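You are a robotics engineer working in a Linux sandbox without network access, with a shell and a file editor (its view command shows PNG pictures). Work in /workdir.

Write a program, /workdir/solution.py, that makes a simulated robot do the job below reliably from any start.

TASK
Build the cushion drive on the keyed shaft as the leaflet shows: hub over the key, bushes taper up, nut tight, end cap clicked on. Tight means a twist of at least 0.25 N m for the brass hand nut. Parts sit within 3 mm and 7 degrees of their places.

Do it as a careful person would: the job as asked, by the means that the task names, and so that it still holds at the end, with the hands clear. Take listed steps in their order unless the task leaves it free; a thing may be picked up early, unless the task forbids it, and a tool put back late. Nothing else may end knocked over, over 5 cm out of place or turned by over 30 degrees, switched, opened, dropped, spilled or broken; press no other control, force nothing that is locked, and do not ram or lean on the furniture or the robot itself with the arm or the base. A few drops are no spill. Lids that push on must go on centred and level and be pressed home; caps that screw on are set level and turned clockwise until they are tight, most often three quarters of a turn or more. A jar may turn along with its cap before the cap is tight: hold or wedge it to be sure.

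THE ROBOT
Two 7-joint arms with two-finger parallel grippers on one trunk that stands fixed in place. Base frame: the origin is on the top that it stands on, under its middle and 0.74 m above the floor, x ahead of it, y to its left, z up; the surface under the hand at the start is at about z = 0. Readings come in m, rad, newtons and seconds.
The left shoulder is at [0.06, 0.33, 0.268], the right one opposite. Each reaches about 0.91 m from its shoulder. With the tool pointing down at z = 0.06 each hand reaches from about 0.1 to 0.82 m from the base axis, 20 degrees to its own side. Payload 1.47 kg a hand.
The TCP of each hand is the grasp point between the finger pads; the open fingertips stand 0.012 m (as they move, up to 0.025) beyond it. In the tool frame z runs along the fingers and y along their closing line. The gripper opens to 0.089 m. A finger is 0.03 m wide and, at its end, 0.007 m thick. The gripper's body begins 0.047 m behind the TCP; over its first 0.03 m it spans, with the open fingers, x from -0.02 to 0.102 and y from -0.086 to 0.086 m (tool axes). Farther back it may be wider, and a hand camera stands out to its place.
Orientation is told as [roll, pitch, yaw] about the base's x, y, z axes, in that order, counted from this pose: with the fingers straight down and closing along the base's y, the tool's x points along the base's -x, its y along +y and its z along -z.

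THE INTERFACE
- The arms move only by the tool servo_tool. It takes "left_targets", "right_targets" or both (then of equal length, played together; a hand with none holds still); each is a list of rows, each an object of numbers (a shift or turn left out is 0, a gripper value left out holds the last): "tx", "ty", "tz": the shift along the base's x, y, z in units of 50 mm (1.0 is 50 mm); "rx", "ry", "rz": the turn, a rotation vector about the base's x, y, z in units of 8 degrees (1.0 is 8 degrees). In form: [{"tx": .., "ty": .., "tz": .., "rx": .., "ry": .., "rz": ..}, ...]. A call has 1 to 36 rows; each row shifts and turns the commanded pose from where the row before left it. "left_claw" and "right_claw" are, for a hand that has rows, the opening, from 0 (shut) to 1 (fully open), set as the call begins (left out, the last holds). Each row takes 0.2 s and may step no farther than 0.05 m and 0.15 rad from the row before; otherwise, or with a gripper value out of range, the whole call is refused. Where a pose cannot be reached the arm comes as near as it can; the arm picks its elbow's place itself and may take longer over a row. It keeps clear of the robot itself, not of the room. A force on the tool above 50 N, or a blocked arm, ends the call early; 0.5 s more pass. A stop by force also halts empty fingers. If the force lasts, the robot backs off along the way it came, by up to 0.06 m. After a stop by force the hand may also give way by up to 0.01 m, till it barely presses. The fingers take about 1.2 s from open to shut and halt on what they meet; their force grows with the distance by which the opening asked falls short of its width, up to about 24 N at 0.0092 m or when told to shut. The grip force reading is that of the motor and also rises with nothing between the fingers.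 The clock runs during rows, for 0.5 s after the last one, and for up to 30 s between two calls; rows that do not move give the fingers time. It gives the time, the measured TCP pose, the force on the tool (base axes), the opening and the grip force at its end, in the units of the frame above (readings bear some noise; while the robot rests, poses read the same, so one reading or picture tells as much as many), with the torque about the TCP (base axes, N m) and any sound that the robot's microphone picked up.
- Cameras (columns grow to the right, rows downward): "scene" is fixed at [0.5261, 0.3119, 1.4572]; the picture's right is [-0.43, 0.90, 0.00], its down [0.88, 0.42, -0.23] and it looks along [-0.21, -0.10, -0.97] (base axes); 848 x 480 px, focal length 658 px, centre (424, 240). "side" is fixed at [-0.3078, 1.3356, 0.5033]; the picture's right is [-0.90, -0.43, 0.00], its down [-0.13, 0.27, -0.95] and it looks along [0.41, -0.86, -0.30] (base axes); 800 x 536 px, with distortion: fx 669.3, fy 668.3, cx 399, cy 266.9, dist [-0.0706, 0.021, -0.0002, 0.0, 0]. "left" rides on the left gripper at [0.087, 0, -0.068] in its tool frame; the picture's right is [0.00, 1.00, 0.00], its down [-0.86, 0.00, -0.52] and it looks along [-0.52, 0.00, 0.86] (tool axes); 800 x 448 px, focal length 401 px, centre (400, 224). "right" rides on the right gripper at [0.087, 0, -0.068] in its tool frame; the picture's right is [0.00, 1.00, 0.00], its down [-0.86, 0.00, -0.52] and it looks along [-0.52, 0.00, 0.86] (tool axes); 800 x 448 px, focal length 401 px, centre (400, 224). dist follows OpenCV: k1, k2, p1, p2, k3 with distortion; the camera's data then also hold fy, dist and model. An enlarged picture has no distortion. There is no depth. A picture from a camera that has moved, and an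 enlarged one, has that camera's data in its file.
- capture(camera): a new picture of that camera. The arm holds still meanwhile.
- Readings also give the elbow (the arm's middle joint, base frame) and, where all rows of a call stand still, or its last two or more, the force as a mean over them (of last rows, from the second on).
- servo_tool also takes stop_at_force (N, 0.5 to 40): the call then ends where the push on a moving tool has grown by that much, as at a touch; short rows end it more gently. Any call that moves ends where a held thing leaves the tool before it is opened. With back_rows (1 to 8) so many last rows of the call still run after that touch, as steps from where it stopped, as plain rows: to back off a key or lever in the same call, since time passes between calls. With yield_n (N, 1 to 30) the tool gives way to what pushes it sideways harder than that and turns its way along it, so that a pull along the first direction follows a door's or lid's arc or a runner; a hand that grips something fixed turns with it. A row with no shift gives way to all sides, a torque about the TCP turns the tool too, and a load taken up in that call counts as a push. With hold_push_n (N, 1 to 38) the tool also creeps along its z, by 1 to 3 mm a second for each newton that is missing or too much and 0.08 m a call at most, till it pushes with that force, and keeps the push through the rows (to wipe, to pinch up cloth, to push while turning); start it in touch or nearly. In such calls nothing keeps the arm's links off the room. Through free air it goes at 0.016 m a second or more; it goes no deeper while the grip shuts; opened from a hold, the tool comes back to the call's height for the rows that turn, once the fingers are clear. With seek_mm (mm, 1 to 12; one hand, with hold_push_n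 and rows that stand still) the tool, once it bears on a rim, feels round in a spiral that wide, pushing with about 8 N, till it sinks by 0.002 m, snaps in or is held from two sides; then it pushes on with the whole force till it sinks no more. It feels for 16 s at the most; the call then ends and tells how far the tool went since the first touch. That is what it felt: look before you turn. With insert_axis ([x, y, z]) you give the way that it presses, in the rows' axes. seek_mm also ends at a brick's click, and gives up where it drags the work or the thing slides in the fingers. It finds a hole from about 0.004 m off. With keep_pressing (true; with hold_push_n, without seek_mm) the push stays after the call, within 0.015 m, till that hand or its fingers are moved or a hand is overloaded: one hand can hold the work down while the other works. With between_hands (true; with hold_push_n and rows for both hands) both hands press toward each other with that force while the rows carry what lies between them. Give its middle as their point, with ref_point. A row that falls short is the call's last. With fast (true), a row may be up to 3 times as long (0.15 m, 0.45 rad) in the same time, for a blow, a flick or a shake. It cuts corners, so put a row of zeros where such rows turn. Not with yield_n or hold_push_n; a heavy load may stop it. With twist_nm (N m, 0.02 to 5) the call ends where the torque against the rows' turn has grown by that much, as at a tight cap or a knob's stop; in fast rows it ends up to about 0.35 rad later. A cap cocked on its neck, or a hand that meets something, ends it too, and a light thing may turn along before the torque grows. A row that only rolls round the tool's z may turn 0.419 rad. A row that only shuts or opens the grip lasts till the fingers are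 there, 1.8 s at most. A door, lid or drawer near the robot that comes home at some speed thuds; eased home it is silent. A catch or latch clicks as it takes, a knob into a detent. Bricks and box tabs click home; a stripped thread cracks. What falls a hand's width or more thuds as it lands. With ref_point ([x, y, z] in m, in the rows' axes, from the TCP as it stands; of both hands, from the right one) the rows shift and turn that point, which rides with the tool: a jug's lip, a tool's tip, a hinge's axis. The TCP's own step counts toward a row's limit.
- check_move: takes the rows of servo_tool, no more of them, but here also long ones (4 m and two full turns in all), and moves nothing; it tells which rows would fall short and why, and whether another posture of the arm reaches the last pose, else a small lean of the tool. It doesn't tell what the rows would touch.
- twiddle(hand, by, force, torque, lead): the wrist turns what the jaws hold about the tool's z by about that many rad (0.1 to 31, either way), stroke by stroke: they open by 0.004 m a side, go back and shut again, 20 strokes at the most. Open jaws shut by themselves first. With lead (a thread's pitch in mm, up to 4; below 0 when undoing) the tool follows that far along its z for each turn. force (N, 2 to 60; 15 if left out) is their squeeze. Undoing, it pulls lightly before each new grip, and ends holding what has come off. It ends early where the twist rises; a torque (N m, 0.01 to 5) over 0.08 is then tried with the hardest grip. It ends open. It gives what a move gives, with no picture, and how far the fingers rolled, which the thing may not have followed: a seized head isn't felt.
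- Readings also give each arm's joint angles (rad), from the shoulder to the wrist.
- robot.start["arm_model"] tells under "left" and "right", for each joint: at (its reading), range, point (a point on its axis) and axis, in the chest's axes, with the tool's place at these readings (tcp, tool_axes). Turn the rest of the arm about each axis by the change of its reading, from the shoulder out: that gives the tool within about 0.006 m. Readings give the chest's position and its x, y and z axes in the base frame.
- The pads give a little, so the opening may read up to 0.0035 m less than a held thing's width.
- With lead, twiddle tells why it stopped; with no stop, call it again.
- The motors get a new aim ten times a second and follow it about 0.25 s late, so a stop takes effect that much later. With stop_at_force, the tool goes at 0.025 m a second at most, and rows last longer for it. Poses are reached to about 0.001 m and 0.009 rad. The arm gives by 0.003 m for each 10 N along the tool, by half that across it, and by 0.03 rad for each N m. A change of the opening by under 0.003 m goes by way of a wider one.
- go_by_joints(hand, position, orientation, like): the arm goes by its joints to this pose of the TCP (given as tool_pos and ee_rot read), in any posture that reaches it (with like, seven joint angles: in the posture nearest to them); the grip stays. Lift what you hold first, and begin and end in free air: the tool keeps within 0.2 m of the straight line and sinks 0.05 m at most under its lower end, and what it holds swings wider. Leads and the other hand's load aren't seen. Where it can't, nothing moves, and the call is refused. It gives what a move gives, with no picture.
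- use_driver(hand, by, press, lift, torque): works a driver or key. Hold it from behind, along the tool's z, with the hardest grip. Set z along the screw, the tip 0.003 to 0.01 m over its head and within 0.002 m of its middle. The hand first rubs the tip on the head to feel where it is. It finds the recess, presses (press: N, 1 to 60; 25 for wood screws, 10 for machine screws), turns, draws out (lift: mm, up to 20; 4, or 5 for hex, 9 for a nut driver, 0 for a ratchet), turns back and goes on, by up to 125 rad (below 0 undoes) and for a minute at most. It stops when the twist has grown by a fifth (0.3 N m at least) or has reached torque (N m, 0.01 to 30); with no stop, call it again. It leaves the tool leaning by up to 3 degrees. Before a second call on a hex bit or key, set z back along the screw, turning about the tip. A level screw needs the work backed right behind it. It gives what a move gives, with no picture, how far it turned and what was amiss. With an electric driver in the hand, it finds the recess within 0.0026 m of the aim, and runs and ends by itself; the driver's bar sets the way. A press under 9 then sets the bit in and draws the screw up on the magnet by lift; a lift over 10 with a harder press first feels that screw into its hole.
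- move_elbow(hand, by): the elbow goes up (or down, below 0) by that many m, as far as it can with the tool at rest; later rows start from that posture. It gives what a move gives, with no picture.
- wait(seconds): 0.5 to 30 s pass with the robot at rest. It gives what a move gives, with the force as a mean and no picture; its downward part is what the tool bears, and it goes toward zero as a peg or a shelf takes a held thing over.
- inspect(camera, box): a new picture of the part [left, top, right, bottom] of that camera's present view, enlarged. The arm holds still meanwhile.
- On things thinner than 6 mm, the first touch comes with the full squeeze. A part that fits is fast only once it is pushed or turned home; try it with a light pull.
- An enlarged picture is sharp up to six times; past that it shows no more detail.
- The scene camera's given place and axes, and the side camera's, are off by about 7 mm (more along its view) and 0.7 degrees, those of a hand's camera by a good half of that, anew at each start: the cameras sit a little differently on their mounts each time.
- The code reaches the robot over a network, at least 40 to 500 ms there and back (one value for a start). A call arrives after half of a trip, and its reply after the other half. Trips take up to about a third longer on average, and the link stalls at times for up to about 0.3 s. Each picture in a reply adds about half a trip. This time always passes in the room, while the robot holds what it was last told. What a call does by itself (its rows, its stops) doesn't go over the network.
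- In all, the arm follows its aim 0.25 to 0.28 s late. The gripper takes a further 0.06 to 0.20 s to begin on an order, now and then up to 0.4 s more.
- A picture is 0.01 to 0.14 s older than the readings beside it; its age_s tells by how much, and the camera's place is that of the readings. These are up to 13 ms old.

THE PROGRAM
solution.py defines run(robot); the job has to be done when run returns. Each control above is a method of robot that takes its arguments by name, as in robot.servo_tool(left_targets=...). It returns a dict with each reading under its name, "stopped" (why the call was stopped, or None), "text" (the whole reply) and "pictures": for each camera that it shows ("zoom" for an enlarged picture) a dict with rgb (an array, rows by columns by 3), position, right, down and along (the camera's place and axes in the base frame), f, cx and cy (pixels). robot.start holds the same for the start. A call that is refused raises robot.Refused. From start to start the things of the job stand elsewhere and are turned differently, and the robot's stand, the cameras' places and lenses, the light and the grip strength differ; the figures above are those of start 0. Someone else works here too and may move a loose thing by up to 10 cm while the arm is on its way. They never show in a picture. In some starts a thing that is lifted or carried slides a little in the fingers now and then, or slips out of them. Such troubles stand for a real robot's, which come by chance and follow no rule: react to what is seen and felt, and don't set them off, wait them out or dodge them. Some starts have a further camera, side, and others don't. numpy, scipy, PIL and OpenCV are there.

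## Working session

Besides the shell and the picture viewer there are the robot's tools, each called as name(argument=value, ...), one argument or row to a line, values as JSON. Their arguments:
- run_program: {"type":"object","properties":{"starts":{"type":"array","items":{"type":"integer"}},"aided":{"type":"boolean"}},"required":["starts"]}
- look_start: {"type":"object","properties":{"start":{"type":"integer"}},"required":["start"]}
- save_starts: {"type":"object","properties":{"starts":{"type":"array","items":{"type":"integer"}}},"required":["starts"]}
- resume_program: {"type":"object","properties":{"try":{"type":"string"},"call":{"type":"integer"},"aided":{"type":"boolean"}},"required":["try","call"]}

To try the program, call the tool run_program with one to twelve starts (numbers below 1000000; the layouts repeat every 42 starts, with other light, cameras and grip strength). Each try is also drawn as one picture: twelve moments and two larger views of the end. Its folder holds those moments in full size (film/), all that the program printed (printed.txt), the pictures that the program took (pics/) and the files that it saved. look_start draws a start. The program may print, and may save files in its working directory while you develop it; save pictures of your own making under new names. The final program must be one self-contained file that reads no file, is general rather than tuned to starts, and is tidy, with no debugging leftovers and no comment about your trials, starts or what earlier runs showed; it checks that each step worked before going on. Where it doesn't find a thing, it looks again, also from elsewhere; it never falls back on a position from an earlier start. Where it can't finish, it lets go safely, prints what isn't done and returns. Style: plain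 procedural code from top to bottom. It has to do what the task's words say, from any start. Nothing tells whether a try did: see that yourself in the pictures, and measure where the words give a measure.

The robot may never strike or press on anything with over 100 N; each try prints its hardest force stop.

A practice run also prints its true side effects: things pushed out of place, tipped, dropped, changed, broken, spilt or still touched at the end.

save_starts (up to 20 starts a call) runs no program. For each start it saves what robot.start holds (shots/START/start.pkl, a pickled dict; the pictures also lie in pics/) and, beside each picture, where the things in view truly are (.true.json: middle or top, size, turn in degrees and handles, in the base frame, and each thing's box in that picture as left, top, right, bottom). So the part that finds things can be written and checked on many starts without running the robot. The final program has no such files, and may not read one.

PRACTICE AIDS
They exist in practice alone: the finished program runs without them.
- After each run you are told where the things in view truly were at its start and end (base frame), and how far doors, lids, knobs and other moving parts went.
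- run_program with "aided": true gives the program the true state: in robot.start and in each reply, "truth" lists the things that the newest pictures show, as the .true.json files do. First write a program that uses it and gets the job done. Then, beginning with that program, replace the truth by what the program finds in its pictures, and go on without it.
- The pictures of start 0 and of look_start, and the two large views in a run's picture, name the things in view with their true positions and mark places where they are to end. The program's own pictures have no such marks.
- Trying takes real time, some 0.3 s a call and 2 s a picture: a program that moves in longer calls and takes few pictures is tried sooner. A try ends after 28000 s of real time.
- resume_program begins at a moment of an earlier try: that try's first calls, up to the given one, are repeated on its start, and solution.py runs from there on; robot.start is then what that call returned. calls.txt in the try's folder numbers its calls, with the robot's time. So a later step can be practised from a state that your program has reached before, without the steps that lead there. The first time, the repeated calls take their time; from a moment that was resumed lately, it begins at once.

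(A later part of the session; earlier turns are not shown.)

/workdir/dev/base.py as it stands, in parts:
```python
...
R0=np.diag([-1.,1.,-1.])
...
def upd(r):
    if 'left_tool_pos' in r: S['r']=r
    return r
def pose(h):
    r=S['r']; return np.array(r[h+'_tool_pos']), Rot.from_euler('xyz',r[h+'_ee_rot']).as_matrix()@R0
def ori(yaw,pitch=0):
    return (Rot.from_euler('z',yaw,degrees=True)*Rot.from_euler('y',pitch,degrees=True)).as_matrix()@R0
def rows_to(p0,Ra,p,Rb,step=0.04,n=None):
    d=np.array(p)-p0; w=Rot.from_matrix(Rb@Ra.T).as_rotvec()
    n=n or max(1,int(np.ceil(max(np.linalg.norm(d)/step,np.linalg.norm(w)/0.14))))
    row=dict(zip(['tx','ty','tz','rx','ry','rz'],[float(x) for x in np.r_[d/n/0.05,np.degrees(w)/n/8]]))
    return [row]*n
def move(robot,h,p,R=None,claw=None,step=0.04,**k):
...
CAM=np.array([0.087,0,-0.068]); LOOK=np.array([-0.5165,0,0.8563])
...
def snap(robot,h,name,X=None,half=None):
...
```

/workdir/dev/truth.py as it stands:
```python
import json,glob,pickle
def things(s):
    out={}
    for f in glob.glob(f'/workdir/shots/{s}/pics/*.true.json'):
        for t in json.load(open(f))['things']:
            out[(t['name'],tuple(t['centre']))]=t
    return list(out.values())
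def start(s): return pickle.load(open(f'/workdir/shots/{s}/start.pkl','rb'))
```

```bash
cd /workdir; cat runs/005_start0/printed.txt | cut -c1-900
```

```text
move right [ 0.38 -0.3   0.35] err mm [0.5 1.1 0.6] [0.002, 0.0, 0.0] [0.4, 0.3, 0.5] 0.0886 None 2.0
move left [0.39 0.2  0.3 ] err mm [ 0.4 -0.5  1. ] [0.002, 0.0, 0.002] [-0.1, -0.1, -0.1] 0.0892 None 3.1
move left [0.39 0.2  0.3 ] err mm [-0.3  0.5 -1.1] [0.0, 0.0, 0.0] [-0.4, -0.1, -0.2] 0.0892 None 4.0
move left [0.39 0.2  0.3 ] err mm [ 0.3 -0.3  0. ] [0.0, 0.0, 0.0] [0.2, -0.4, -0.8] 0.0892 None 4.9
move left [0.39 0.2  0.3 ] err mm [ 0.4 -0.3  0.1] [0.0, 0.0, 0.0] [-0.2, 0.6, -0.7] 0.0892 None 5.8
[0.3904, 0.1997, 0.3]
[0.3903, 0.1997, 0.3]
[0.3903, 0.1997, 0.3]
[0.3904, 0.1997, 0.3]
[0.3912, 0.2004, 0.3002]
[0.3912, 0.2004, 0.3002]
[0.3919, 0.2004, 0.3001]
[0.3928, 0.2011, 0.3001]
[0.3918, 0.2005, 0.3001]
[0.3918, 0.2004, 0.3001]
[0.3903, 0.2008, 0.3001]
[0.3904, 0.2008, 0.3002]
[0.39, 0.1996, 0.2999]
[0.39, 0.1997, 0.2999]
move left [0.2925 0.148  0.1851] err mm [-2.   0.5 -0.2] [0.003, -0.002, 0.002] [0.9, 0.1, -0.3] 0.0892 None 20.5
move left [0.2918 0.1462 0.1851] err mm [ 0.7 -0.3  0.4] [-0.001, 0.0, -0.787] [0.3, 0.5, -0.4] 0.0892 None 22.6
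move left [0.29   0.1455 0.1851] err mm [0.9 0.4 0.3] [0.0, -0.002, -1.574] [0.6, 0.4, 0.0] 0.0892 None 24.8
move left [0.2882 0.1462 0.1851] err mm [ 0.4 -0.4  2.1] [-0.003, 0.004, -1.815] [0.3, -0.7, -0.4] 0.0892 None 26.4
move left [0.2875 0.148  0.1851] err mm [-0.  -2.6  2.2] [-0.003, 0.007, -1.824] [0.8, 0.1, 0.4] 0.0892 None 27.6
move left [0.29   0.1455 0.1851] err mm [-0.1 -0.5 -0.5] [0.002, 0.003, -1.568] [0.0, 0.3, 0.1] 0.0892 None 28.9
move left [0.2925 0.148  0.1851] err mm [1.1 1.1 0.3] [0.002, -0.001, -0.002] [0.5, -0.7, -0.8] 0.0892 None 32.2
move left [0.2918 0.1498 0.1851] err mm [-0.8 -0.6 -0.7] [-0.004, -0.001, 0.785] [0.5, 0.5, -0.4] 0.0892 None 34.4
37.75668168067932
move left [0.2918 0.1462 0.1851] err mm [0.4 0.5 1.1] [0.002, 0.002, -0.787] [-0.5, 0.7, 0.1] 0.0892 None 37.8
move left [0.2187 0.2193 0.1782] err mm [ 19.5 -17.8   1.5] [0.006, -0.459, -0.791] [-0.1, 0.5, 0.6] 0.0892 None 39.2
move left [0.29   0.2488 0.1782] err mm [-37.2 -35.3   2.7] [-0.019, -0.494, -0.986] [-0.4, -0.1, -0.3] 0.0892 None 40.6
move left [0.29   0.157  0.2128] err mm [-1.1  0.6  0.2] [0.0, -0.002, -1.571] [0.6, -0.3, 0.1] 0.0892 None 42.8
move left [0.1052 0.1892 0.1551] err mm [28.3 -5.5 10. ] [0.0, 0.005, -2.223] [-0.4, -0.3, 0.4] 0.0892 None 44.6
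move left [0.065  0.149  0.1414] err mm [ 1.3 -1.2 -0.2] [0.005, 0.442, -2.358] [0.0, -0.5, 0.1] 0.0892 None 46.4
move left [0.1724 0.191  0.1383] err mm [-73.4 -29.6   2.2] [-0.089, 0.134, -2.609] [-0.1, -0.1, 0.7] 0.0892 None 48.1
move left [0.3  0.35 0.25] err mm [-169.8 -157.4  -89.2] [-0.064, 0.12, -2.434] [-0.1, -0.2, 0.1] 0.0892 None 49.5
move left [0.35 0.45 0.25] err mm [-193.  -226.5  -80.1] [-0.044, 0.124, -2.147] [0.3, -0.1, -0.4] 0.0892 None 50.8
move left [0.3729 0.5    0.1162] err mm [-215.5 -275.3   53.7] [-0.044, 0.124, -2.138] [0.8, 0.7, -1.0] 0.0892 None 51.6
Traceback (most recent call last):
  File "solution.py", line 71, in run
    view(robot,'left',X,0,0,0.18);snap(robot,'left',n+'0',X,hf)
                                  ~~~~^^^^^^^^^^^^^^^^^^^^^^^^^
  File "solution.py", line 42, in snap
    r=robot.inspect(camera=h,box=box); save(name,r['pictures']['zoom'])
Refused: -961 is not a number from 0 to 448
```

```bash
cd /workdir; cat > dev/mont.py <<'E'
import cv2,sys,numpy as np
def mont(files,cols=2,out='/workdir/dev/t.png',scale=1.0):
    ims=[cv2.imread(f) if isinstance(f,str) else f for f in files]
    ims=[i for i in ims if i is not None]
    if scale!=1: ims=[cv2.resize(i,None,fx=scale,fy=scale,interpolation=cv2.INTER_AREA) for i in ims]
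    h=max(i.shape[0] for i in ims); w=max(i.shape[1] for i in ims)
    rows=(len(ims)+cols-1)//cols
    m=np.zeros((h*rows,w*cols,3),np.uint8)
    for k,i in enumerate(ims): m[k//cols*h:k//cols*h+i.shape[0],k%cols*w:k%cols*w+i.shape[1]]=i
    cv2.imwrite(out,m)
if __name__=='__main__':
    mont(sys.argv[3:],int(sys.argv[1]),scale=float(sys.argv[2]))
E
d=runs/005_start0; python3 dev/mont.py 2 1 $d/shaft0.png $d/shaft2.png $d/shaftside0.png $d/shaftside1.png $d/hub0.png $d/hub1.png
```

```text
(no output)
```

View /workdir/dev/t.png

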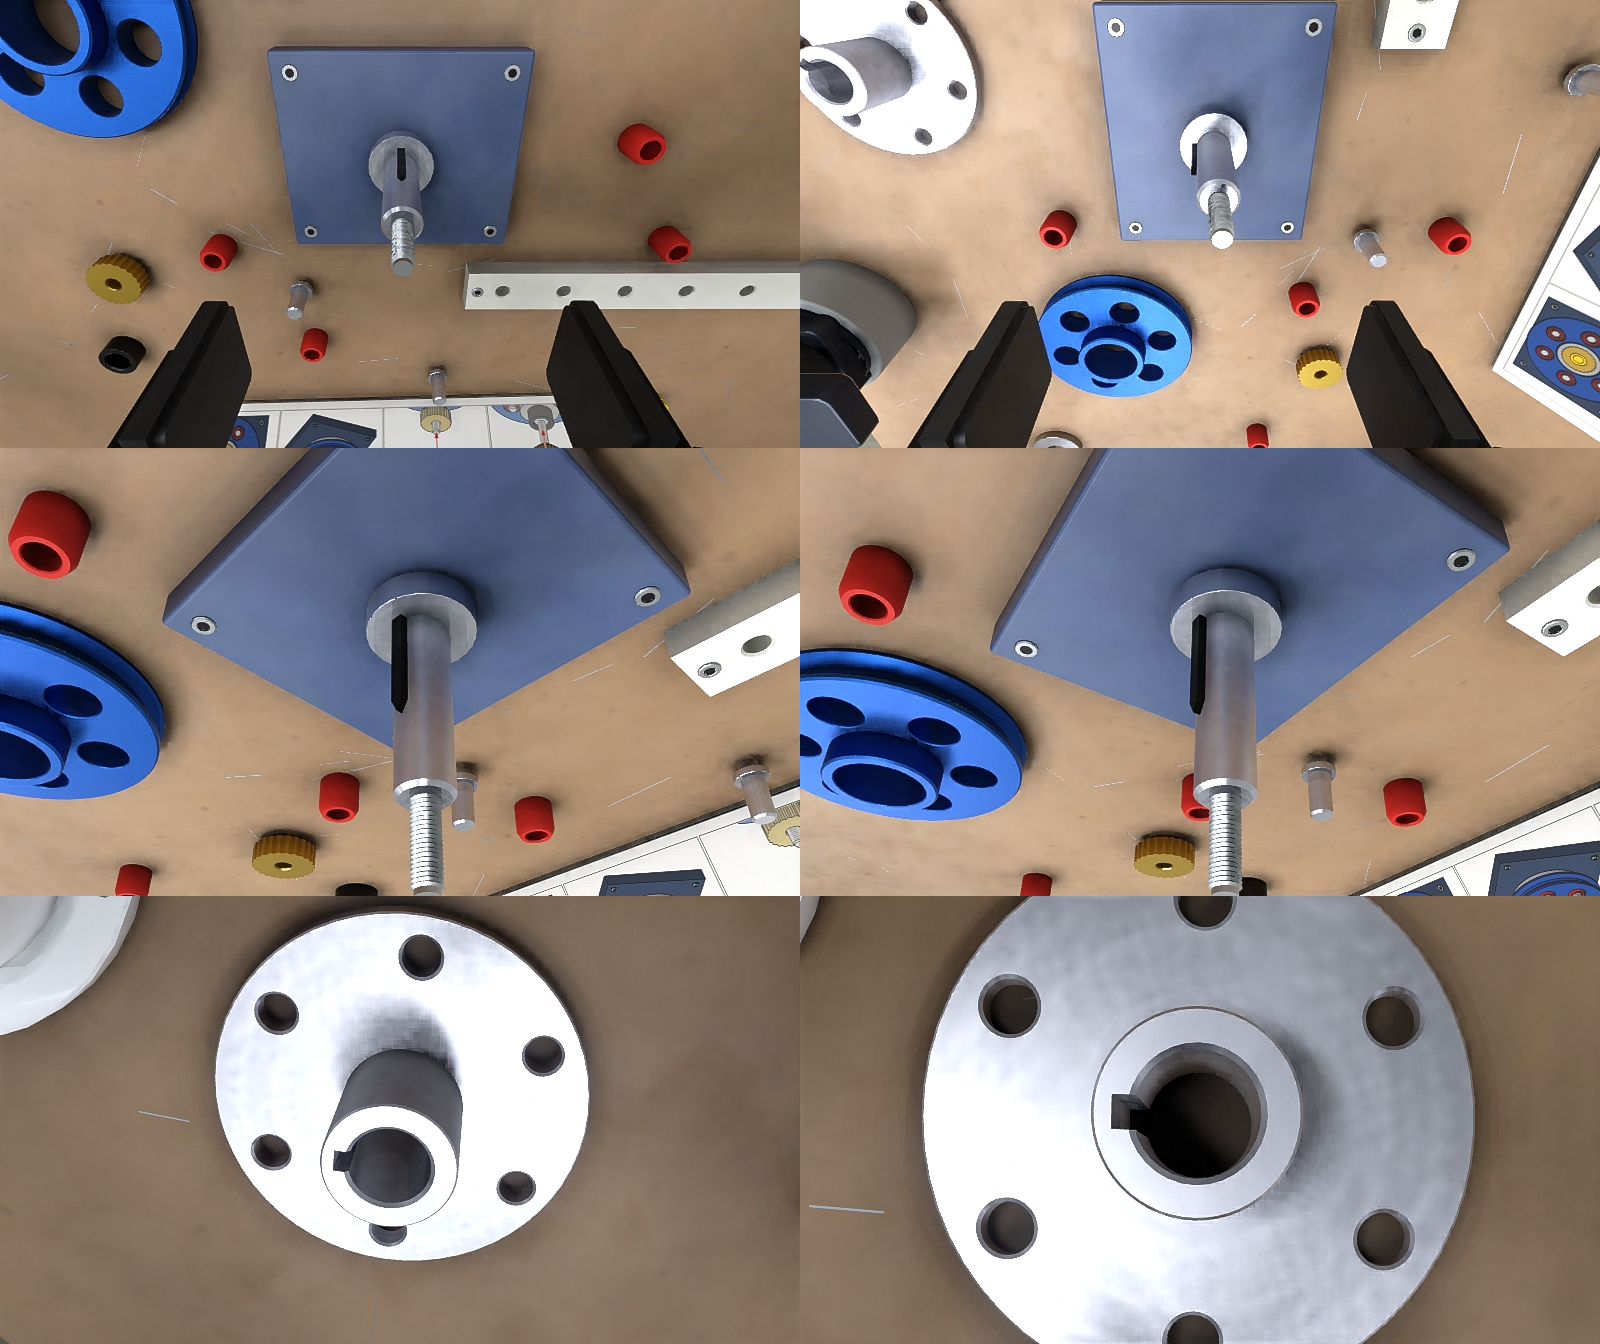

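```bash
cd /workdir; python3 - <<'E'
import pickle
for n in ['shaftside0','shaftside1','hub0','hub1','hub2']:
    p,r=pickle.load(open(f'runs/005_start0/{n}.pkl','rb'))
    print(n,r['left_joint angles'],r['left_elbow'],[l for l in r['text'].split('\n') if not l.startswith(('left_','right_','chest'))], [k for k in r if not k.startswith(('left_','right_','chest'))])
E
cat dev/base.py > solution.py; cat >> solution.py <<'E'
def chk(robot,h,p,R):
    p0,Ra=pose(h); t=time.time()
    r=robot.check_move(**{h+'_targets':rows_to(p0,Ra,p,R,n=1)})
    print('CHK',p,{k:v for k,v in r.items() if k not in('truth',)},round(time.time()-t,2))
def gbj(robot,h,p,yaw,pitch=0,**k):
    t=time.time()
    e=Rot.from_matrix(ori(yaw,pitch)@R0).as_euler('xyz')
    try:
        r=upd(robot.go_by_joints(hand=h,position=[float(x) for x in p],orientation=[float(x) for x in e],**k))
        print('GBJ',p,yaw,r[h+'_tool_pos'],r[h+'_ee_rot'],r[h+'_joint angles'],r[h+'_elbow'],r['clock'],[l for l in r['text'].split('\n') if not l.startswith(('left_','right_','chest'))],round(time.time()-t,2))
    except robot.Refused as e: print('GBJ refused',p,yaw,e,round(time.time()-t,2))
def run(robot):
    upd(robot.start)
    r=move(robot,'right',[0.30,-0.50,0.35])
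    for p,yaw in [([.3,.15,.2],0),([.3,.15,.2],-135),([.3,.15,.2],170),([.096,.41,.03],0),([.096,.41,.03],90),([.096,.41,.03],179),([.058,.26,.03],179),([.058,.26,.03],90),([-.077,.054,.03],90),([.107,.191,.04],90),([.107,.191,.04],170)]:
        print(yaw,end=' '); chk(robot,'left',p,ori(yaw))
    gbj(robot,'left',[.3,.15,.25],180)
    gbj(robot,'left',[.107,.191,.2],120)
    gbj(robot,'left',[.058,.26,.15],90)
    gbj(robot,'left',[.058,.24,.15],90)
    gbj(robot,'left',[.058,.2,.15],90)
    gbj(robot,'left',[.096,.41,.15],270)
    gbj(robot,'left',[.12,.45,.15],240)
    gbj(robot,'left',[-.077,.054,.15],90)
    gbj(robot,'left',[.3,.3,.25],180)
E
```

```text
shaftside0 [1.295, -2.021, -0.749, 3.164, -0.969, 1.602, -2.674] [0.0207, 0.6081, 0.1739] ['clock: 39.2', 'left hand out of reach, approached as far as the arm can: row 4 (row 4: joint 2, 4 at its end (1 is at the shoulder); short by 0.005 m and 0.035 rad)', "left joints allow a turn about the tool's z of: [0.349, -5.585]"] ['stopped', 'text', 'clock', 'left hand out of reach, approached as far as the arm can', "left joints allow a turn about the tool's z of", 'truth']
shaftside1 [1.091, -2.018, -0.929, 3.126, -0.96, 1.532, -3.061] [-0.03, 0.5971, 0.1711] ['clock: 40.6', 'left hand out of reach, approached as far as the arm can: row 2 (row 2: joint 2, 4, 7 at its end (1 is at the shoulder); short by 0.005 m and 0.052 rad)', "left joints allow a turn about the tool's z of: [0.0, -6.283]"] ['stopped', 'text', 'clock', 'left hand out of reach, approached as far as the arm can', "left joints allow a turn about the tool's z of", 'truth']
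hub0 [2.506, -2.019, -0.773, 2.901, -0.876, 2.189, -3.063] [0.3069, 0.466, 0.1752] ['clock: 44.6', 'left hand out of reach, approached as far as the arm can: row 6 (row 6: joint 2, 7 at its end (1 is at the shoulder); short by 0.031 m and 0.14 rad)', "left joints allow a turn about the tool's z of: [0.0, -0.524]"] ['stopped', 'text', 'clock', 'left hand out of reach, approached as far as the arm can', "left joints allow a turn about the tool's z of", 'truth']
hub1 [3.067, -1.307, -1.061, 2.723, -0.853, 1.941, -2.773] [0.3409, 0.304, 0.3706] ['clock: 46.4', "left joints allow a turn about the tool's z of: [0.175, -6.283]"] ['stopped', 'text', 'clock', "left joints allow a turn about the tool's z of", 'truth']
hub2 [2.92, -2.021, -0.946, 2.831, -0.981, 2.313, -3.058] [0.339, 0.3511, 0.1696] ['clock: 48.1', 'left hand out of reach, approached as far as the arm can: row 4 (row 4: joint 2, 7 at its end (1 is at the shoulder); short by 0.012 m and 0.14 rad)', "left joints allow a turn about the tool's z of: [0.0, -6.283]"] ['stopped', 'text', 'clock', 'left hand out of reach, approached as far as the arm can', "left joints allow a turn about the tool's z of", 'truth']
```

run_program(
  starts=[0],
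)

```text
start 0: the program ran to its end; ended at 19 s after 21 calls; force stops 0; side effects: none; picture: runs/006_start0/film.png
truly, at the start (base frame, m): small steel hub middle [0.107, 0.191, 0.023], turned -137.0 degrees; drive pin middle [0.414, 0.071, 0.018], turned 148.0 degrees; red rubber bush middle [0.369, 0.349, 0.011], turned 19.0 degrees; drive pin middle [0.504, 0.329, 0.018], turned -37.0 degrees; red rubber bush middle [0.376, 0.015, 0.011], turned 22.0 degrees; drive pin middle [0.355, 0.5, 0.018], turned 110.0 degrees; red rubber bush middle [0.474, 0.075, 0.011], turned 148.0 degrees; drive pin middle [0.096, 0.41, 0.018], turned -54.0 degrees; red rubber bush middle [0.19, 0.081, 0.011], turned 65.0 degrees; drive pin middle [0.23, 0.557, 0.018], turned -100.0 degrees; red rubber bush middle [0.292, 0.304, 0.011], turned 107.0 degrees; drive pin middle [0.518, 0.184, 0.018], turned -168.0 degrees; red rubber bush middle [0.352, -0.177, 0.011], turned -124.0 degrees; bronze bearing sleeve middle [0.396, 0.6, 0.019], turned 110.0 degrees; blue pulley middle [0.219, -0.032, 0.016], turned 13.0 degrees; thick steel washer middle [0.136, -0.204, 0.004], turned 18.0 degrees
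truly, at the end (base frame, m): small steel hub middle [0.107, 0.191, 0.023], turned -137.0 degrees; drive pin middle [0.414, 0.071, 0.018], turned 148.0 degrees; red rubber bush middle [0.369, 0.349, 0.011], turned 19.0 degrees; drive pin middle [0.504, 0.329, 0.018], turned -37.0 degrees; red rubber bush middle [0.376, 0.015, 0.011], turned 22.0 degrees; drive pin middle [0.355, 0.5, 0.018], turned 110.0 degrees; red rubber bush middle [0.474, 0.075, 0.011], turned 148.0 degrees; drive pin middle [0.096, 0.41, 0.018], turned -54.0 degrees; red rubber bush middle [0.19, 0.081, 0.011], turned 65.0 degrees; drive pin middle [0.23, 0.557, 0.018], turned -100.0 degrees; red rubber bush middle [0.292, 0.304, 0.011], turned 107.0 degrees; drive pin middle [0.518, 0.184, 0.018], turned -168.0 degrees; red rubber bush middle [0.352, -0.177, 0.011], turned -124.0 degrees; bronze bearing sleeve middle [0.396, 0.6, 0.019], turned 110.0 degrees; blue pulley middle [0.219, -0.032, 0.016], turned 13.0 degrees; thick steel washer middle [0.136, -0.204, 0.004], turned 18.0 degrees
re reaches the last pose from here)", 'pictures': {}} 0.68
90 CHK [-0.077, 0.054, 0.03] {'stopped': None, 'text': "left hand would fall short: row 1 (row 1: the arm would meet the robot's body; short by 0.155 m and 0.401 rad; no clear posture reaches the last pose from here)", 'left hand would fall short': "row 1 (row 1: the arm would meet the robot's body; short by 0.155 m and 0.401 rad; no clear posture reaches the last pose from here)", 'pictures': {}} 0.78
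90 CHK [0.107, 0.191, 0.04] {'stopped': None, 'text': 'left hand would fall short: row 1 (row 1: joint 2, 4 at its end (1 is at the shoulder); short by 0.05 m and 0.192 rad; another posture of the arm reaches the last pose)', 'left hand would fall short': 'row 1 (row 1: joint 2, 4 at its end (1 is at the shoulder); short by 0.05 m and 0.192 rad; another posture of the arm reaches the last pose)', 'pictures': {}} 1.31
170 CHK [0.107, 0.191, 0.04] {'stopped': None, 'text': 'left hand would fall short: row 1 (row 1: joint 2, 4 at its end (1 is at the shoulder); short by 0.048 m and 0.349 rad; another posture of the arm reaches the last pose)', 'left hand would fall short': 'row 1 (row 1: joint 2, 4 at its end (1 is at the shoulder); short by 0.048 m and 0.349 rad; another posture of the arm reaches the last pose)', 'pictures': {}} 0.63
GBJ [0.3, 0.15, 0.25] 180 [0.3002, 0.1503, 0.2495] [0.002, -0.004, -3.138] [-0.522, -1.021, 0.826, 2.463, 0.679, 1.531, -0.038] [-0.1221, 0.1822, 0.4528] 9.0 ['clock: 9.0'] 2.21
GBJ [0.107, 0.191, 0.2] 120 [0.1071, 0.1912, 0.1999] [0.0, 0.002, 2.094] [0.728, -1.442, 0.349, 2.944, 0.347, 1.625, -0.253] [-0.1644, 0.5058, 0.3559] 11.3 ['clock: 11.3'] 1.45
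GBJ refused [0.058, 0.26, 0.15] 90 it found no way there; nothing moved 0.85
GBJ refused [0.058, 0.24, 0.15] 90 it found no way there; nothing moved 0.25
GBJ [0.058, 0.2, 0.15] 90 [0.0584, 0.2001, 0.1496] [-0.002, 0.0, 1.574] [1.517, -1.539, 0.07, 3.14, 0.07, 1.539, -0.051] [0.0403, 0.6245, 0.3274] 13.4 ['clock: 13.4'] 1.1
GBJ refused [0.096, 0.41, 0.15] 270 it found no way there; nothing moved 0.21
GBJ [0.12, 0.45, 0.15] 240 [0.1202, 0.4501, 0.1504] [0.002, 0.0, -2.094] [-0.852, -1.527, -0.255, 3.124, -0.253, 1.543, 0.192] [-0.1395, 0.1204, 0.3323] 17.1 ['clock: 17.1'] 2.02
GBJ refused [-0.077, 0.054, 0.15] 90 it found no way there; nothing moved 0.83
GBJ [0.3, 0.3, 0.25] 180 [0.2999, 0.2998, 0.25] [-0.002, 0.0, 3.138] [-0.209, -0.881, 0.253, 2.649, 0.197, 1.361, -0.091] [-0.1244, 0.2759, 0.4964] 19.0 ['clock: 19.0'] 1.35
```

```bash
cd /workdir; cat runs/006_start0/printed.txt | cut -c1-900
```

```text
move right [ 0.3  -0.5   0.35] err mm [-0.4  1.4 -0.5] [0.0, 0.0, 0.0] [0.4, 0.3, 0.5] 0.0886 None 3.7
0 CHK [0.3, 0.15, 0.2] {'stopped': None, 'text': 'every row is in reach', 'every row is in reach': '', 'pictures': {}} 0.24
-135 CHK [0.3, 0.15, 0.2] {'stopped': None, 'text': 'left hand would fall short: row 1 (row 1: joint 2, 7 at its end (1 is at the shoulder); short by 0.043 m and 0.559 rad; another posture of the arm reaches the last pose)', 'left hand would fall short': 'row 1 (row 1: joint 2, 7 at its end (1 is at the shoulder); short by 0.043 m and 0.559 rad; another posture of the arm reaches the last pose)', 'pictures': {}} 0.73
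170 CHK [0.3, 0.15, 0.2] {'stopped': None, 'text': 'every row is in reach', 'every row is in reach': '', 'pictures': {}} 0.31
0 CHK [0.096, 0.41, 0.03] {'stopped': None, 'text': "left hand would fall short: row 1 (row 1: the arm would meet the robot's body; short by 0.227 m and 0.0 rad; no clear posture reaches the last pose from here)", 'left hand would fall short': "row 1 (row 1: the arm would meet the robot's body; short by 0.227 m and 0.0 rad; no clear posture reaches the last pose from here)", 'pictures': {}} 0.66
90 CHK [0.096, 0.41, 0.03] {'stopped': None, 'text': 'left hand would fall short: row 1 (row 1: joint 2, 4 at its end (1 is at the shoulder); short by 0.131 m and 0.471 rad; no clear posture reaches the last pose from here)', 'left hand would fall short': 'row 1 (row 1: joint 2, 4 at its end (1 is at the shoulder); short by 0.131 m and 0.471 rad; no clear posture reaches the last pose from here)', 'pictures': {}} 0.52
179 CHK [0.096, 0.41, 0.03] {'stopped': None, 'text': "left hand would fall short: row 1 (row 1: the arm would meet the robot's body; short by 0.173 m and 1.204 rad; no clear posture reaches the last pose from here)", 'left hand would fall short': "row 1 (row 1: the arm would meet the robot's body; short by 0.173 m and 1.204 rad; no clear posture reaches the last pose from here)", 'pictures': {}} 0.71
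179 CHK [0.058, 0.26, 0.03] {'stopped': None, 'text': "left hand would fall short: row 1 (row 1: the arm would meet the robot's body; short by 0.141 m and 0.995 rad; no clear posture reaches the last pose from here)", 'left hand would fall short': "row 1 (row 1: the arm would meet the robot's body; short by 0.141 m and 0.995 rad; no clear posture reaches the last pose from here)", 'pictures': {}} 0.65
90 CHK [0.058, 0.26, 0.03] {'stopped': None, 'text': "left hand would fall short: row 1 (row 1: the arm would meet the robot's body; short by 0.179 m and 0.646 rad; no clear posture reaches the last pose from here)", 'left hand would fall short': "row 1 (row 1: the arm would meet the robot's body; short by 0.179 m and 0.646 rad; no clear posture reaches the last pose from here)", 'pictures': {}} 0.68
90 CHK [-0.077, 0.054, 0.03] {'stopped': None, 'text': "left hand would fall short: row 1 (row 1: the arm would meet the robot's body; short by 0.155 m and 0.401 rad; no clear posture reaches the last pose from here)", 'left hand would fall short': "row 1 (row 1: the arm would meet the robot's body; short by 0.155 m and 0.401 rad; no clear posture reaches the last pose from here)", 'pictures': {}} 0.78
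90 CHK [0.107, 0.191, 0.04] {'stopped': None, 'text': 'left hand would fall short: row 1 (row 1: joint 2, 4 at its end (1 is at the shoulder); short by 0.05 m and 0.192 rad; another posture of the arm reaches the last pose)', 'left hand would fall short': 'row 1 (row 1: joint 2, 4 at its end (1 is at the shoulder); short by 0.05 m and 0.192 rad; another posture of the arm reaches the last pose)', 'pictures': {}} 1.31
170 CHK [0.107, 0.191, 0.04] {'stopped': None, 'text': 'left hand would fall short: row 1 (row 1: joint 2, 4 at its end (1 is at the shoulder); short by 0.048 m and 0.349 rad; another posture of the arm reaches the last pose)', 'left hand would fall short': 'row 1 (row 1: joint 2, 4 at its end (1 is at the shoulder); short by 0.048 m and 0.349 rad; another posture of the arm reaches the last pose)', 'pictures': {}} 0.63
GBJ [0.3, 0.15, 0.25] 180 [0.3002, 0.1503, 0.2495] [0.002, -0.004, -3.138] [-0.522, -1.021, 0.826, 2.463, 0.679, 1.531, -0.038] [-0.1221, 0.1822, 0.4528] 9.0 ['clock: 9.0'] 2.21
GBJ [0.107, 0.191, 0.2] 120 [0.1071, 0.1912, 0.1999] [0.0, 0.002, 2.094] [0.728, -1.442, 0.349, 2.944, 0.347, 1.625, -0.253] [-0.1644, 0.5058, 0.3559] 11.3 ['clock: 11.3'] 1.45
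GBJ refused [0.058, 0.26, 0.15] 90 it found no way there; nothing moved 0.85
GBJ refused [0.058, 0.24, 0.15] 90 it found no way there; nothing moved 0.25
GBJ [0.058, 0.2, 0.15] 90 [0.0584, 0.2001, 0.1496] [-0.002, 0.0, 1.574] [1.517, -1.539, 0.07, 3.14, 0.07, 1.539, -0.051] [0.0403, 0.6245, 0.3274] 13.4 ['clock: 13.4'] 1.1
GBJ refused [0.096, 0.41, 0.15] 270 it found no way there; nothing moved 0.21
GBJ [0.12, 0.45, 0.15] 240 [0.1202, 0.4501, 0.1504] [0.002, 0.0, -2.094] [-0.852, -1.527, -0.255, 3.124, -0.253, 1.543, 0.192] [-0.1395, 0.1204, 0.3323] 17.1 ['clock: 17.1'] 2.02
GBJ refused [-0.077, 0.054, 0.15] 90 it found no way there; nothing moved 0.83
GBJ [0.3, 0.3, 0.25] 180 [0.2999, 0.2998, 0.25] [-0.002, 0.0, 3.138] [-0.209, -0.881, 0.253, 2.649, 0.197, 1.361, -0.091] [-0.1244, 0.2759, 0.4964] 19.0 ['clock: 19.0'] 1.35
```

```bash
cd /workdir
cat > dev/kin.py <<'E'
import numpy as np
from scipy.spatial.transform import Rotation as Rot
def axis_turn(a,t):
    K=np.array([[0,-a[2],a[1]],[a[2],0,-a[0]],[-a[1],a[0],0]])
    return np.eye(3)+np.sin(t)[:,None,None]*K+(1-np.cos(t))[:,None,None]*(K@K)
def fk(M,q,chest=np.array([0,0,.268])):
    q=np.atleast_2d(q); n=len(q)
    R=np.tile(np.eye(3),(n,1,1)); t=np.zeros((n,3)); P=[];A=[]
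    for j in range(7):
        a=np.array(M['axis'][j]); a=a/np.linalg.norm(a); p=np.array(M['point'][j])
        pj=R@p+t; P.append(pj+chest); A.append(R@a)
        R=R@axis_turn(a,q[:,j]-M['at'][j]); t=pj-R@p
    return R@np.array(M['tcp'])+t+chest, R@np.array(M['tool_axes']).T, np.stack(P,1),np.stack(A,1)
def ik(M,p,R,q,iters=40):
    q=np.array(np.atleast_2d(q),float); lo,hi=np.array(M['range']).T
    for i in range(iters):
        t,Rt,P,A=fk(M,q)
        e=np.concatenate([p-t,0.3*Rot.from_matrix(R@Rt.transpose(0,2,1)).as_rotvec()],1)
        J=np.concatenate([np.cross(A,t[:,None]-P),0.3*A],2).transpose(0,2,1)
        d=(J.transpose(0,2,1)@np.linalg.solve(J@J.transpose(0,2,1)+1e-3*np.eye(6),e[...,None]))[...,0]
        q=np.clip(q+d/np.maximum(1,np.abs(d).max(1,keepdims=True)/0.4),lo+.04,hi-.04)
    return q,np.linalg.norm(e,axis=1)
E
python3 - <<'E'
import sys; sys.path.insert(0,'dev')
from truth import *; from kin import *
np.set_printoptions(precision=4,suppress=True,linewidth=150)
for s in [0,7]:
  d=start(s)
  for h in ['left','right']:
    M=d['arm_model'][h]
    t,R,P,A=fk(M,np.zeros(7)); print(s,h,t,R.round(3).tolist()); print(np.c_[P[0],A[0]])
    p=d['pictures'][h]; Rt=np.array(M['tool_axes']).T
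    print('mount',Rt.T@(p['position']-d[h+'_tool_pos']),Rt.T@p['right'],Rt.T@p['down'],Rt.T@p['along'],p['f'])
M=start(0)['arm_model']['left']
print(fk(M,[-0.522, -1.021, 0.826, 2.463, 0.679, 1.531, -0.038])[0],fk(M,[1.517, -1.539, 0.07, 3.14, 0.07, 1.539, -0.051])[0])
for s in range(42):
    d=start(s); print(s,[ (round(d['pictures'][h]['f']),d['pictures'][h]['rgb'].shape[1]) for h in ['left','right']],end='; ')
    Rt=np.array(d['arm_model']['left']['tool_axes']).T; p=d['pictures']['left']; print((Rt.T@(p['position']-d['left_tool_pos'])),Rt.T@p['along'],'dist' in p, 'dist' in d['pictures']['scene']) if s<8 else None
E
```

```text
0 left [[-0.0411  0.33    1.1503]] [[[-1.0, -0.0, -0.0], [0.0, -1.0, 0.0], [-0.0, 0.0, 1.0]]]
[[ 0.06    0.33    0.268   0.      0.     -1.    ]
 [ 0.06    0.33    0.268   0.      1.      0.    ]
 [ 0.06    0.33    0.5611 -0.      0.     -1.    ]
 [ 0.1125  0.33    0.561   0.      1.     -0.    ]
 [ 0.035   0.33    0.9035  0.0001 -0.     -1.    ]
 [ 0.035   0.33    0.9035 -0.      1.     -0.0001]
 [-0.0411  0.33    1.0005  0.0001 -0.     -1.    ]]
mount [ 0.0873  0.0002 -0.0675] [ 0.0012  1.     -0.0006] [-0.8564  0.0007 -0.5164] [-0.5163  0.0012  0.8564] 400.8
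0 right [[-0.0411 -0.33    1.1503]] [[[-1.0, 0.0, 0.0], [-0.0, -1.0, 0.0], [0.0, 0.0, 1.0]]]
[[ 0.06   -0.33    0.268   0.      0.      1.    ]
 [ 0.06   -0.33    0.268  -0.0001  1.      0.    ]
 [ 0.06   -0.3301  0.561   0.     -0.      1.    ]
 [ 0.1125 -0.33    0.561  -0.      1.      0.    ]
 [ 0.035  -0.3301  0.9035 -0.     -0.      1.    ]
 [ 0.035  -0.3301  0.9035  0.0001  1.     -0.    ]
 [-0.0411 -0.33    1.0005  0.      0.      1.    ]]
mount [ 0.0869 -0.0004 -0.0688] [ 0.0015  1.     -0.0008] [-0.8566  0.0009 -0.5161] [-0.5161  0.0016  0.8566] 400.8
7 left [[-0.0409  0.33    1.1504]] [[[-1.0, -0.0, 0.0], [0.0, -1.0, -0.0], [0.0, -0.0, 1.0]]]
[[ 0.06    0.33    0.268   0.      0.     -1.    ]
 [ 0.06    0.33    0.268   0.      1.      0.    ]
 [ 0.06    0.33    0.5611 -0.     -0.     -1.    ]
 [ 0.1125  0.33    0.5611  0.0001  1.     -0.    ]
 [ 0.035   0.33    0.9036  0.0001 -0.0001 -1.    ]
 [ 0.035   0.33    0.9036  0.0001  1.      0.    ]
 [-0.0409  0.33    1.0006 -0.      0.0001 -1.    ]]
mount [ 0.0871 -0.0001 -0.0674] [-0.0001  1.     -0.0002] [-0.856  -0.0002 -0.5169] [-0.5169  0.0002  0.856 ] 400.8
7 right [[-0.0411 -0.3298  1.1504]] [[[-1.0, -0.0, -0.0], [0.0, -1.0, 0.0], [-0.0, 0.0, 1.0]]]
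[[ 0.06   -0.33    0.268   0.      0.      1.    ]
 [ 0.06   -0.33    0.268  -0.      1.      0.    ]
 [ 0.06   -0.33    0.5611 -0.      0.      1.    ]
 [ 0.1125 -0.3299  0.5611  0.0001  1.     -0.0001]
 [ 0.035  -0.33    0.9036 -0.      0.0001  1.    ]
 [ 0.035  -0.33    0.9036  0.0001  1.     -0.0001]
 [-0.041  -0.3299  1.0006 -0.      0.0001  1.    ]]
mount [ 0.087  -0.0002 -0.069 ] [-0.0001  1.     -0.0003] [-0.8561 -0.0002 -0.517 ] [-0.517   0.0002  0.8561] 400.8
[[0.3003 0.1499 0.2496]] [[0.0578 0.1998 0.15  ]]
0 [(401, 800), (401, 800)]; [ 0.0873  0.0002 -0.0675] [-0.5163  0.0012  0.8564] False False
1 [(401, 800), (401, 800)]; [ 0.0863  0.0001 -0.0674] [-0.518  -0.0005  0.8553] False False
2 [(401, 800), (401, 800)]; [ 0.0865  0.0005 -0.0675] [-0.5177  0.0019  0.8555] False False
3 [(401, 800), (401, 800)]; [ 0.0868 -0.0004 -0.0676] [-0.5192  0.0009  0.8546] False False
4 [(401, 800), (401, 800)]; [ 0.0861 -0.0001 -0.0676] [-0.5176 -0.0005  0.8556] False False
5 [(401, 800), (401, 800)]; [ 0.0862 -0.0004 -0.0674] [-0.5165  0.0006  0.8564] False False
6 [(401, 800), (401, 800)]; [ 0.087   0.     -0.0673] [-0.5173  0.0004  0.8558] False False
7 [(401, 800), (401, 800)]; [ 0.0871 -0.0001 -0.0674] [-0.5169  0.0002  0.856 ] False False
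8 [(401, 800), (401, 800)]; 9 [(401, 800), (401, 800)]; 10 [(401, 800), (401, 800)]; 11 [(401, 800), (401, 800)]; 12 [(401, 800), (401, 800)]; 13 [(401, 800), (401, 800)]; 14 [(401, 800), (401, 800)]; 15 [(401, 800), (401, 800)]; 16 [(401, 800), (401, 800)]; 17 [(401, 800), (401, 800)]; 18 [(401, 800), (401, 800)]; 19 [(401, 800), (401, 800)]; 20 [(401, 800), (401, 800)]; 21 [(401, 800), (401, 800)]; 22 [(401, 800), (401, 800)]; 23 [(401, 800), (401, 800)]; 24 [(401, 800), (401, 800)]; 25 [(401, 800), (401, 800)]; 26 [(401, 800), (401, 800)]; 27 [(401, 800), (401, 800)]; 28 [(401, 800), (401, 800)]; 29 [(401, 800), (401, 800)]; 30 [(401, 800), (401, 800)]; 31 [(401, 800), (401, 800)]; 32 [(401, 800), (401, 800)]; 33 [(401, 800), (401, 800)]; 34 [(401, 800), (401, 800)]; 35 [(401, 800), (401, 800)]; 36 [(401, 800), (401, 800)]; 37 [(401, 800), (401, 800)]; 38 [(401, 800), (401, 800)]; 39 [(401, 800), (401, 800)]; 40 [(401, 800), (401, 800)]; 41 [(401, 800), (401, 800)]; 
```

```bash
cd /workdir; cat dev/kin.py >> dev/base.py; cat >> dev/base.py <<'E'
SH={'left':np.array([.06,.33]),'right':np.array([.06,-.33])}
def azi(h,p): return np.degrees(np.arctan2(p[1]-SH[h][1],p[0]-SH[h][0]))
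def gbj(robot,h,p,R):
    M=robot.start['arm_model'][h]; sg=-1 if h=='left' else 1
    q,e=ik(M,np.array(p),R,[sg*np.radians(azi(h,p)),-.5,0,2.2,0,1.4,0])
    eul=Rot.from_matrix(R@R0).as_euler('xyz')
    try:
        r=upd(robot.go_by_joints(hand=h,position=[float(x) for x in p],orientation=[float(x) for x in eul],like=[float(x) for x in q[0]]))
        print('GBJ',h,np.round(p,3),np.round(e,3),np.round(np.array(r[h+'_joint angles'])-q[0],2),r['clock'],r['stopped']); return True
    except robot.Refused as ex: print('GBJ refused',np.round(p,3),np.round(e,3),ex); return False
def gview(robot,h,X,dyaw,pitch,dist,up=60):
    R=ori(azi(h,X)+180+dyaw,pitch)
    d=LOOK+np.array([0.8563,0,0.5165])*up/401; d/=np.linalg.norm(d)
    p=np.array(X)-R@(d*dist)-R@CAM
    return gbj(robot,h,p,R)
E
cat dev/base.py > solution.py; cat >> solution.py <<'E'
def run(robot):
    upd(robot.start)
    t=time.time()
    gbj(robot,'right',[0.25,-0.55,0.35],ori(130))
    X=[0.29,0.148,0.05]
    for k,(dy,pt) in enumerate([(0,0),(60,0),(120,0),(-60,0),(-120,0),(0,22),(-90,22)]):
        if gview(robot,'left',X,dy,pt,0.24): snap(robot,'left',f'shaft{k}')
    X=[0.29,0.148,0.07]
    if gview(robot,'left',X,-60,-35,0.25): snap(robot,'left','shaftside0',X,0.085); snap(robot,'left','shafttop0',[.29,.148,.11],0.03); snap(robot,'left','shaftlow0',[.29,.148,.04],0.035)
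    gview(robot,'left',X,0,0,0.3)
    H=[0.107,0.191,0.02]
    if gview(robot,'left',H,60,-20,0.25):snap(robot,'left','hub2',H,0.05)
    for n,X,hf in [('pin',[0.355,0.5,0.018],0.025),('sleeve',[0.396,0.6,0.019],0.036),('bush',[0.369,0.349,0.011],0.02),('cap',[0.556,0.40,0.01],0.02)]:
        gview(robot,'left',X,0,0,0.3)
        if gview(robot,'left',X,90,-35,0.24):snap(robot,'left',n+'1',X,hf)
        if gview(robot,'left',X,90,25,0.2):snap(robot,'left',n+'2',X,hf)
    gbj(robot,'left',[0.35,0.45,0.25],ori(200))
    for n,X,hf in [('spacer',[0.486,-0.097,0.008],0.025),('nut',[0.400,-0.068,0.008],0.03),('pulley',[0.219,-0.032,0.016],0.07),('washer',[0.136,-0.204,0.004],0.035)]:
        gview(robot,'right',X,0,0,0.3)
        if gview(robot,'right',X,-90,-35,0.24):snap(robot,'right',n+'1',X,hf)
        if gview(robot,'right',X,-90,25,0.2):snap(robot,'right',n+'2',X,hf)
    gbj(robot,'right',[0.35,-0.2,0.25],ori(180))
    G=[0.35,0.15,0.25]
    gbj(robot,'left',G,ori(180))
    R=ori(90,-59)
    gbj(robot,'right',np.array(G)+[0,-.30,.07]-R@CAM,R)
    for yaw in [180,90]:
        for c in [1,.55,.25,0]:
            move(robot,'left',G,ori(yaw),claw=c); upd(robot.wait(seconds=1)); snap(robot,'right',f'grip{yaw}_{c}'); snap(robot,'left',f'own{yaw}_{c}')
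    print(time.time()-t)
E
```

```text
(no output)
```

run_program(
  starts=[0],
)

```text
start 0: the program ran to its end; ended at 133 s after 97 calls; force stops 0; side effects: none; picture: runs/007_start0/film.png
truly, at the start (base frame, m): small steel hub middle [0.107, 0.191, 0.023], turned -137.0 degrees; drive pin middle [0.414, 0.071, 0.018], turned 148.0 degrees; red rubber bush middle [0.369, 0.349, 0.011], turned 19.0 degrees; drive pin middle [0.504, 0.329, 0.018], turned -37.0 degrees; red rubber bush middle [0.376, 0.015, 0.011], turned 22.0 degrees; drive pin middle [0.355, 0.5, 0.018], turned 110.0 degrees; red rubber bush middle [0.474, 0.075, 0.011], turned 148.0 degrees; drive pin middle [0.096, 0.41, 0.018], turned -54.0 degrees; red rubber bush middle [0.19, 0.081, 0.011], turned 65.0 degrees; drive pin middle [0.23, 0.557, 0.018], turned -100.0 degrees; red rubber bush middle [0.292, 0.304, 0.011], turned 107.0 degrees; drive pin middle [0.518, 0.184, 0.018], turned -168.0 degrees; red rubber bush middle [0.352, -0.177, 0.011], turned -124.0 degrees; bronze bearing sleeve middle [0.396, 0.6, 0.019], turned 110.0 degrees; blue pulley middle [0.219, -0.032, 0.016], turned 13.0 degrees; thick steel washer middle [0.136, -0.204, 0.004], turned 18.0 degrees
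truly, at the end (base frame, m): small steel hub middle [0.107, 0.191, 0.023], turned -137.0 degrees; drive pin middle [0.414, 0.071, 0.018], turned 148.0 degrees; red rubber bush middle [0.369, 0.349, 0.011], turned 19.0 degrees; drive pin middle [0.504, 0.329, 0.018], turned -37.0 degrees; red rubber bush middle [0.376, 0.015, 0.011], turned 22.0 degrees; drive pin middle [0.355, 0.5, 0.018], turned 110.0 degrees; red rubber bush middle [0.474, 0.075, 0.011], turned 148.0 degrees; drive pin middle [0.096, 0.41, 0.018], turned -54.0 degrees; red rubber bush middle [0.19, 0.081, 0.011], turned 65.0 degrees; drive pin middle [0.23, 0.557, 0.018], turned -100.0 degrees; red rubber bush middle [0.292, 0.304, 0.011], turned 107.0 degrees; drive pin middle [0.518, 0.184, 0.018], turned -168.0 degrees; red rubber bush middle [0.352, -0.177, 0.011], turned -124.0 degrees; bronze bearing sleeve middle [0.396, 0.6, 0.019], turned 110.0 degrees; blue pulley middle [0.219, -0.032, 0.016], turned 13.0 degrees; thick steel washer middle [0.136, -0.204, 0.004], turned 18.0 degrees
 -0.01 -0.01  0.    0.  ] 58.4 None
GBJ left [0.543 0.491 0.133] [0.] [ 0.01  0.   -0.01 -0.    0.   -0.    0.01] 60.3 None
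GBJ left [0.564 0.342 0.111] [0.] [ 0.04 -0.01 -0.04  0.    0.02 -0.01 -0.02] 63.0 None
GBJ left [0.35 0.45 0.25] [0.] [ 0.02  0.   -0.01 -0.   -0.01  0.    0.01] 66.7 None
GBJ right [ 0.511 -0.083  0.217] [0.] [-0.02  0.    0.02 -0.   -0.01  0.    0.01] 69.3 None
GBJ right [ 0.53  -0.178  0.131] [0.] [-0.01  0.    0.   -0.    0.    0.   -0.  ] 71.1 None
GBJ right [ 0.458 -0.046  0.109] [0.] [ 0.02 -0.   -0.02 -0.    0.01  0.   -0.  ] 73.9 None
GBJ right [ 0.422 -0.051  0.217] [0.] [-0.16  0.    0.16 -0.    0.   -0.    0.  ] 77.6 None
GBJ right [ 0.456 -0.141  0.131] [0.] [-0.01 -0.    0.01  0.    0.   -0.   -0.  ] 79.3 None
GBJ right [ 0.364 -0.022  0.109] [0.] [-0.02  0.    0.01 -0.    0.    0.    0.  ] 82.2 None
GBJ right [ 0.232 -0.007  0.225] [0.] [-0.01  0.    0.02 -0.    0.    0.   -0.  ] 85.9 None
GBJ right [ 0.3   -0.075  0.139] [0.] [ 0.13  0.   -0.14 -0.    0.    0.    0.  ] 87.6 None
GBJ right [ 0.167 -0.004  0.117] [0.] [ 0.01  0.   -0.01 -0.   -0.    0.    0.  ] 90.4 None
GBJ right [ 0.151 -0.18   0.213] [0.] [-0.02 -0.    0.02  0.    0.02 -0.   -0.02] 94.0 None
GBJ right [ 0.215 -0.252  0.127] [0.] [-0.01  0.    0.01 -0.    0.    0.   -0.  ] 95.8 None
GBJ refused [ 0.086 -0.174  0.105] [0.] it found no way there; nothing moved
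GBJ right [ 0.35 -0.2   0.25] [0.] [-0.  0. -0.  0.  0. -0. -0.] 97.6 None
GBJ left [0.35 0.15 0.25] [0.] [-0. -0. -0. -0.  0.  0.  0.] 100.1 None
GBJ right [ 0.35  -0.047  0.36 ] [0.] [ 0.  0. -0.  0.  0. -0.  0.] 102.2 None
move left [0.35 0.15 0.25] err mm [ 0.2 -0.4  0.1] [-0.002, -0.002, 3.138] [-0.5, 0.6, 0.0] 0.0892 None 103.9
move left [0.35 0.15 0.25] err mm [ 0.1 -0.2  0.1] [0.007, 0.002, 3.138] [-0.4, 0.0, -0.6] 0.049 None 107.5
move left [0.35 0.15 0.25] err mm [-0.2  0.4 -0.9] [-0.006, 0.005, -3.136] [0.9, 0.0, 0.3] 0.0222 None 111.1
move left [0.35 0.15 0.25] err mm [ 0.  -0.6  0.6] [-0.002, -0.002, 3.138] [-0.1, -0.4, 0.0] 0.0001 None 114.6
move left [0.35 0.15 0.25] err mm [ 0.1 -0.7  0.1] [0.003, -0.004, 1.571] [-0.1, 0.1, 0.2] 0.0884 None 119.9
move left [0.35 0.15 0.25] err mm [-0.3  0.7 -0.3] [0.0, 0.003, 1.565] [-0.4, 0.1, -0.9] 0.0482 None 123.5
move left [0.35 0.15 0.25] err mm [-0.3  0.2 -0.3] [0.004, -0.003, 1.574] [0.6, 0.5, -0.5] 0.0224 None 127.1
move left [0.35 0.15 0.25] err mm [ 0.1 -0.6  0.5] [-0.009, 0.0, 1.574] [-0.1, -0.3, -0.8] 0.0 None 130.7
184.64594912528992
```

```bash
cd /workdir; d=runs/007_start0; python3 dev/mont.py 2 1 $d/{shaftside0,shafttop0,shaftlow0,hub2,pin1,pin2,bush1,bush2}.png; grep -c refused $d/printed.txt
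```

```text
1
```

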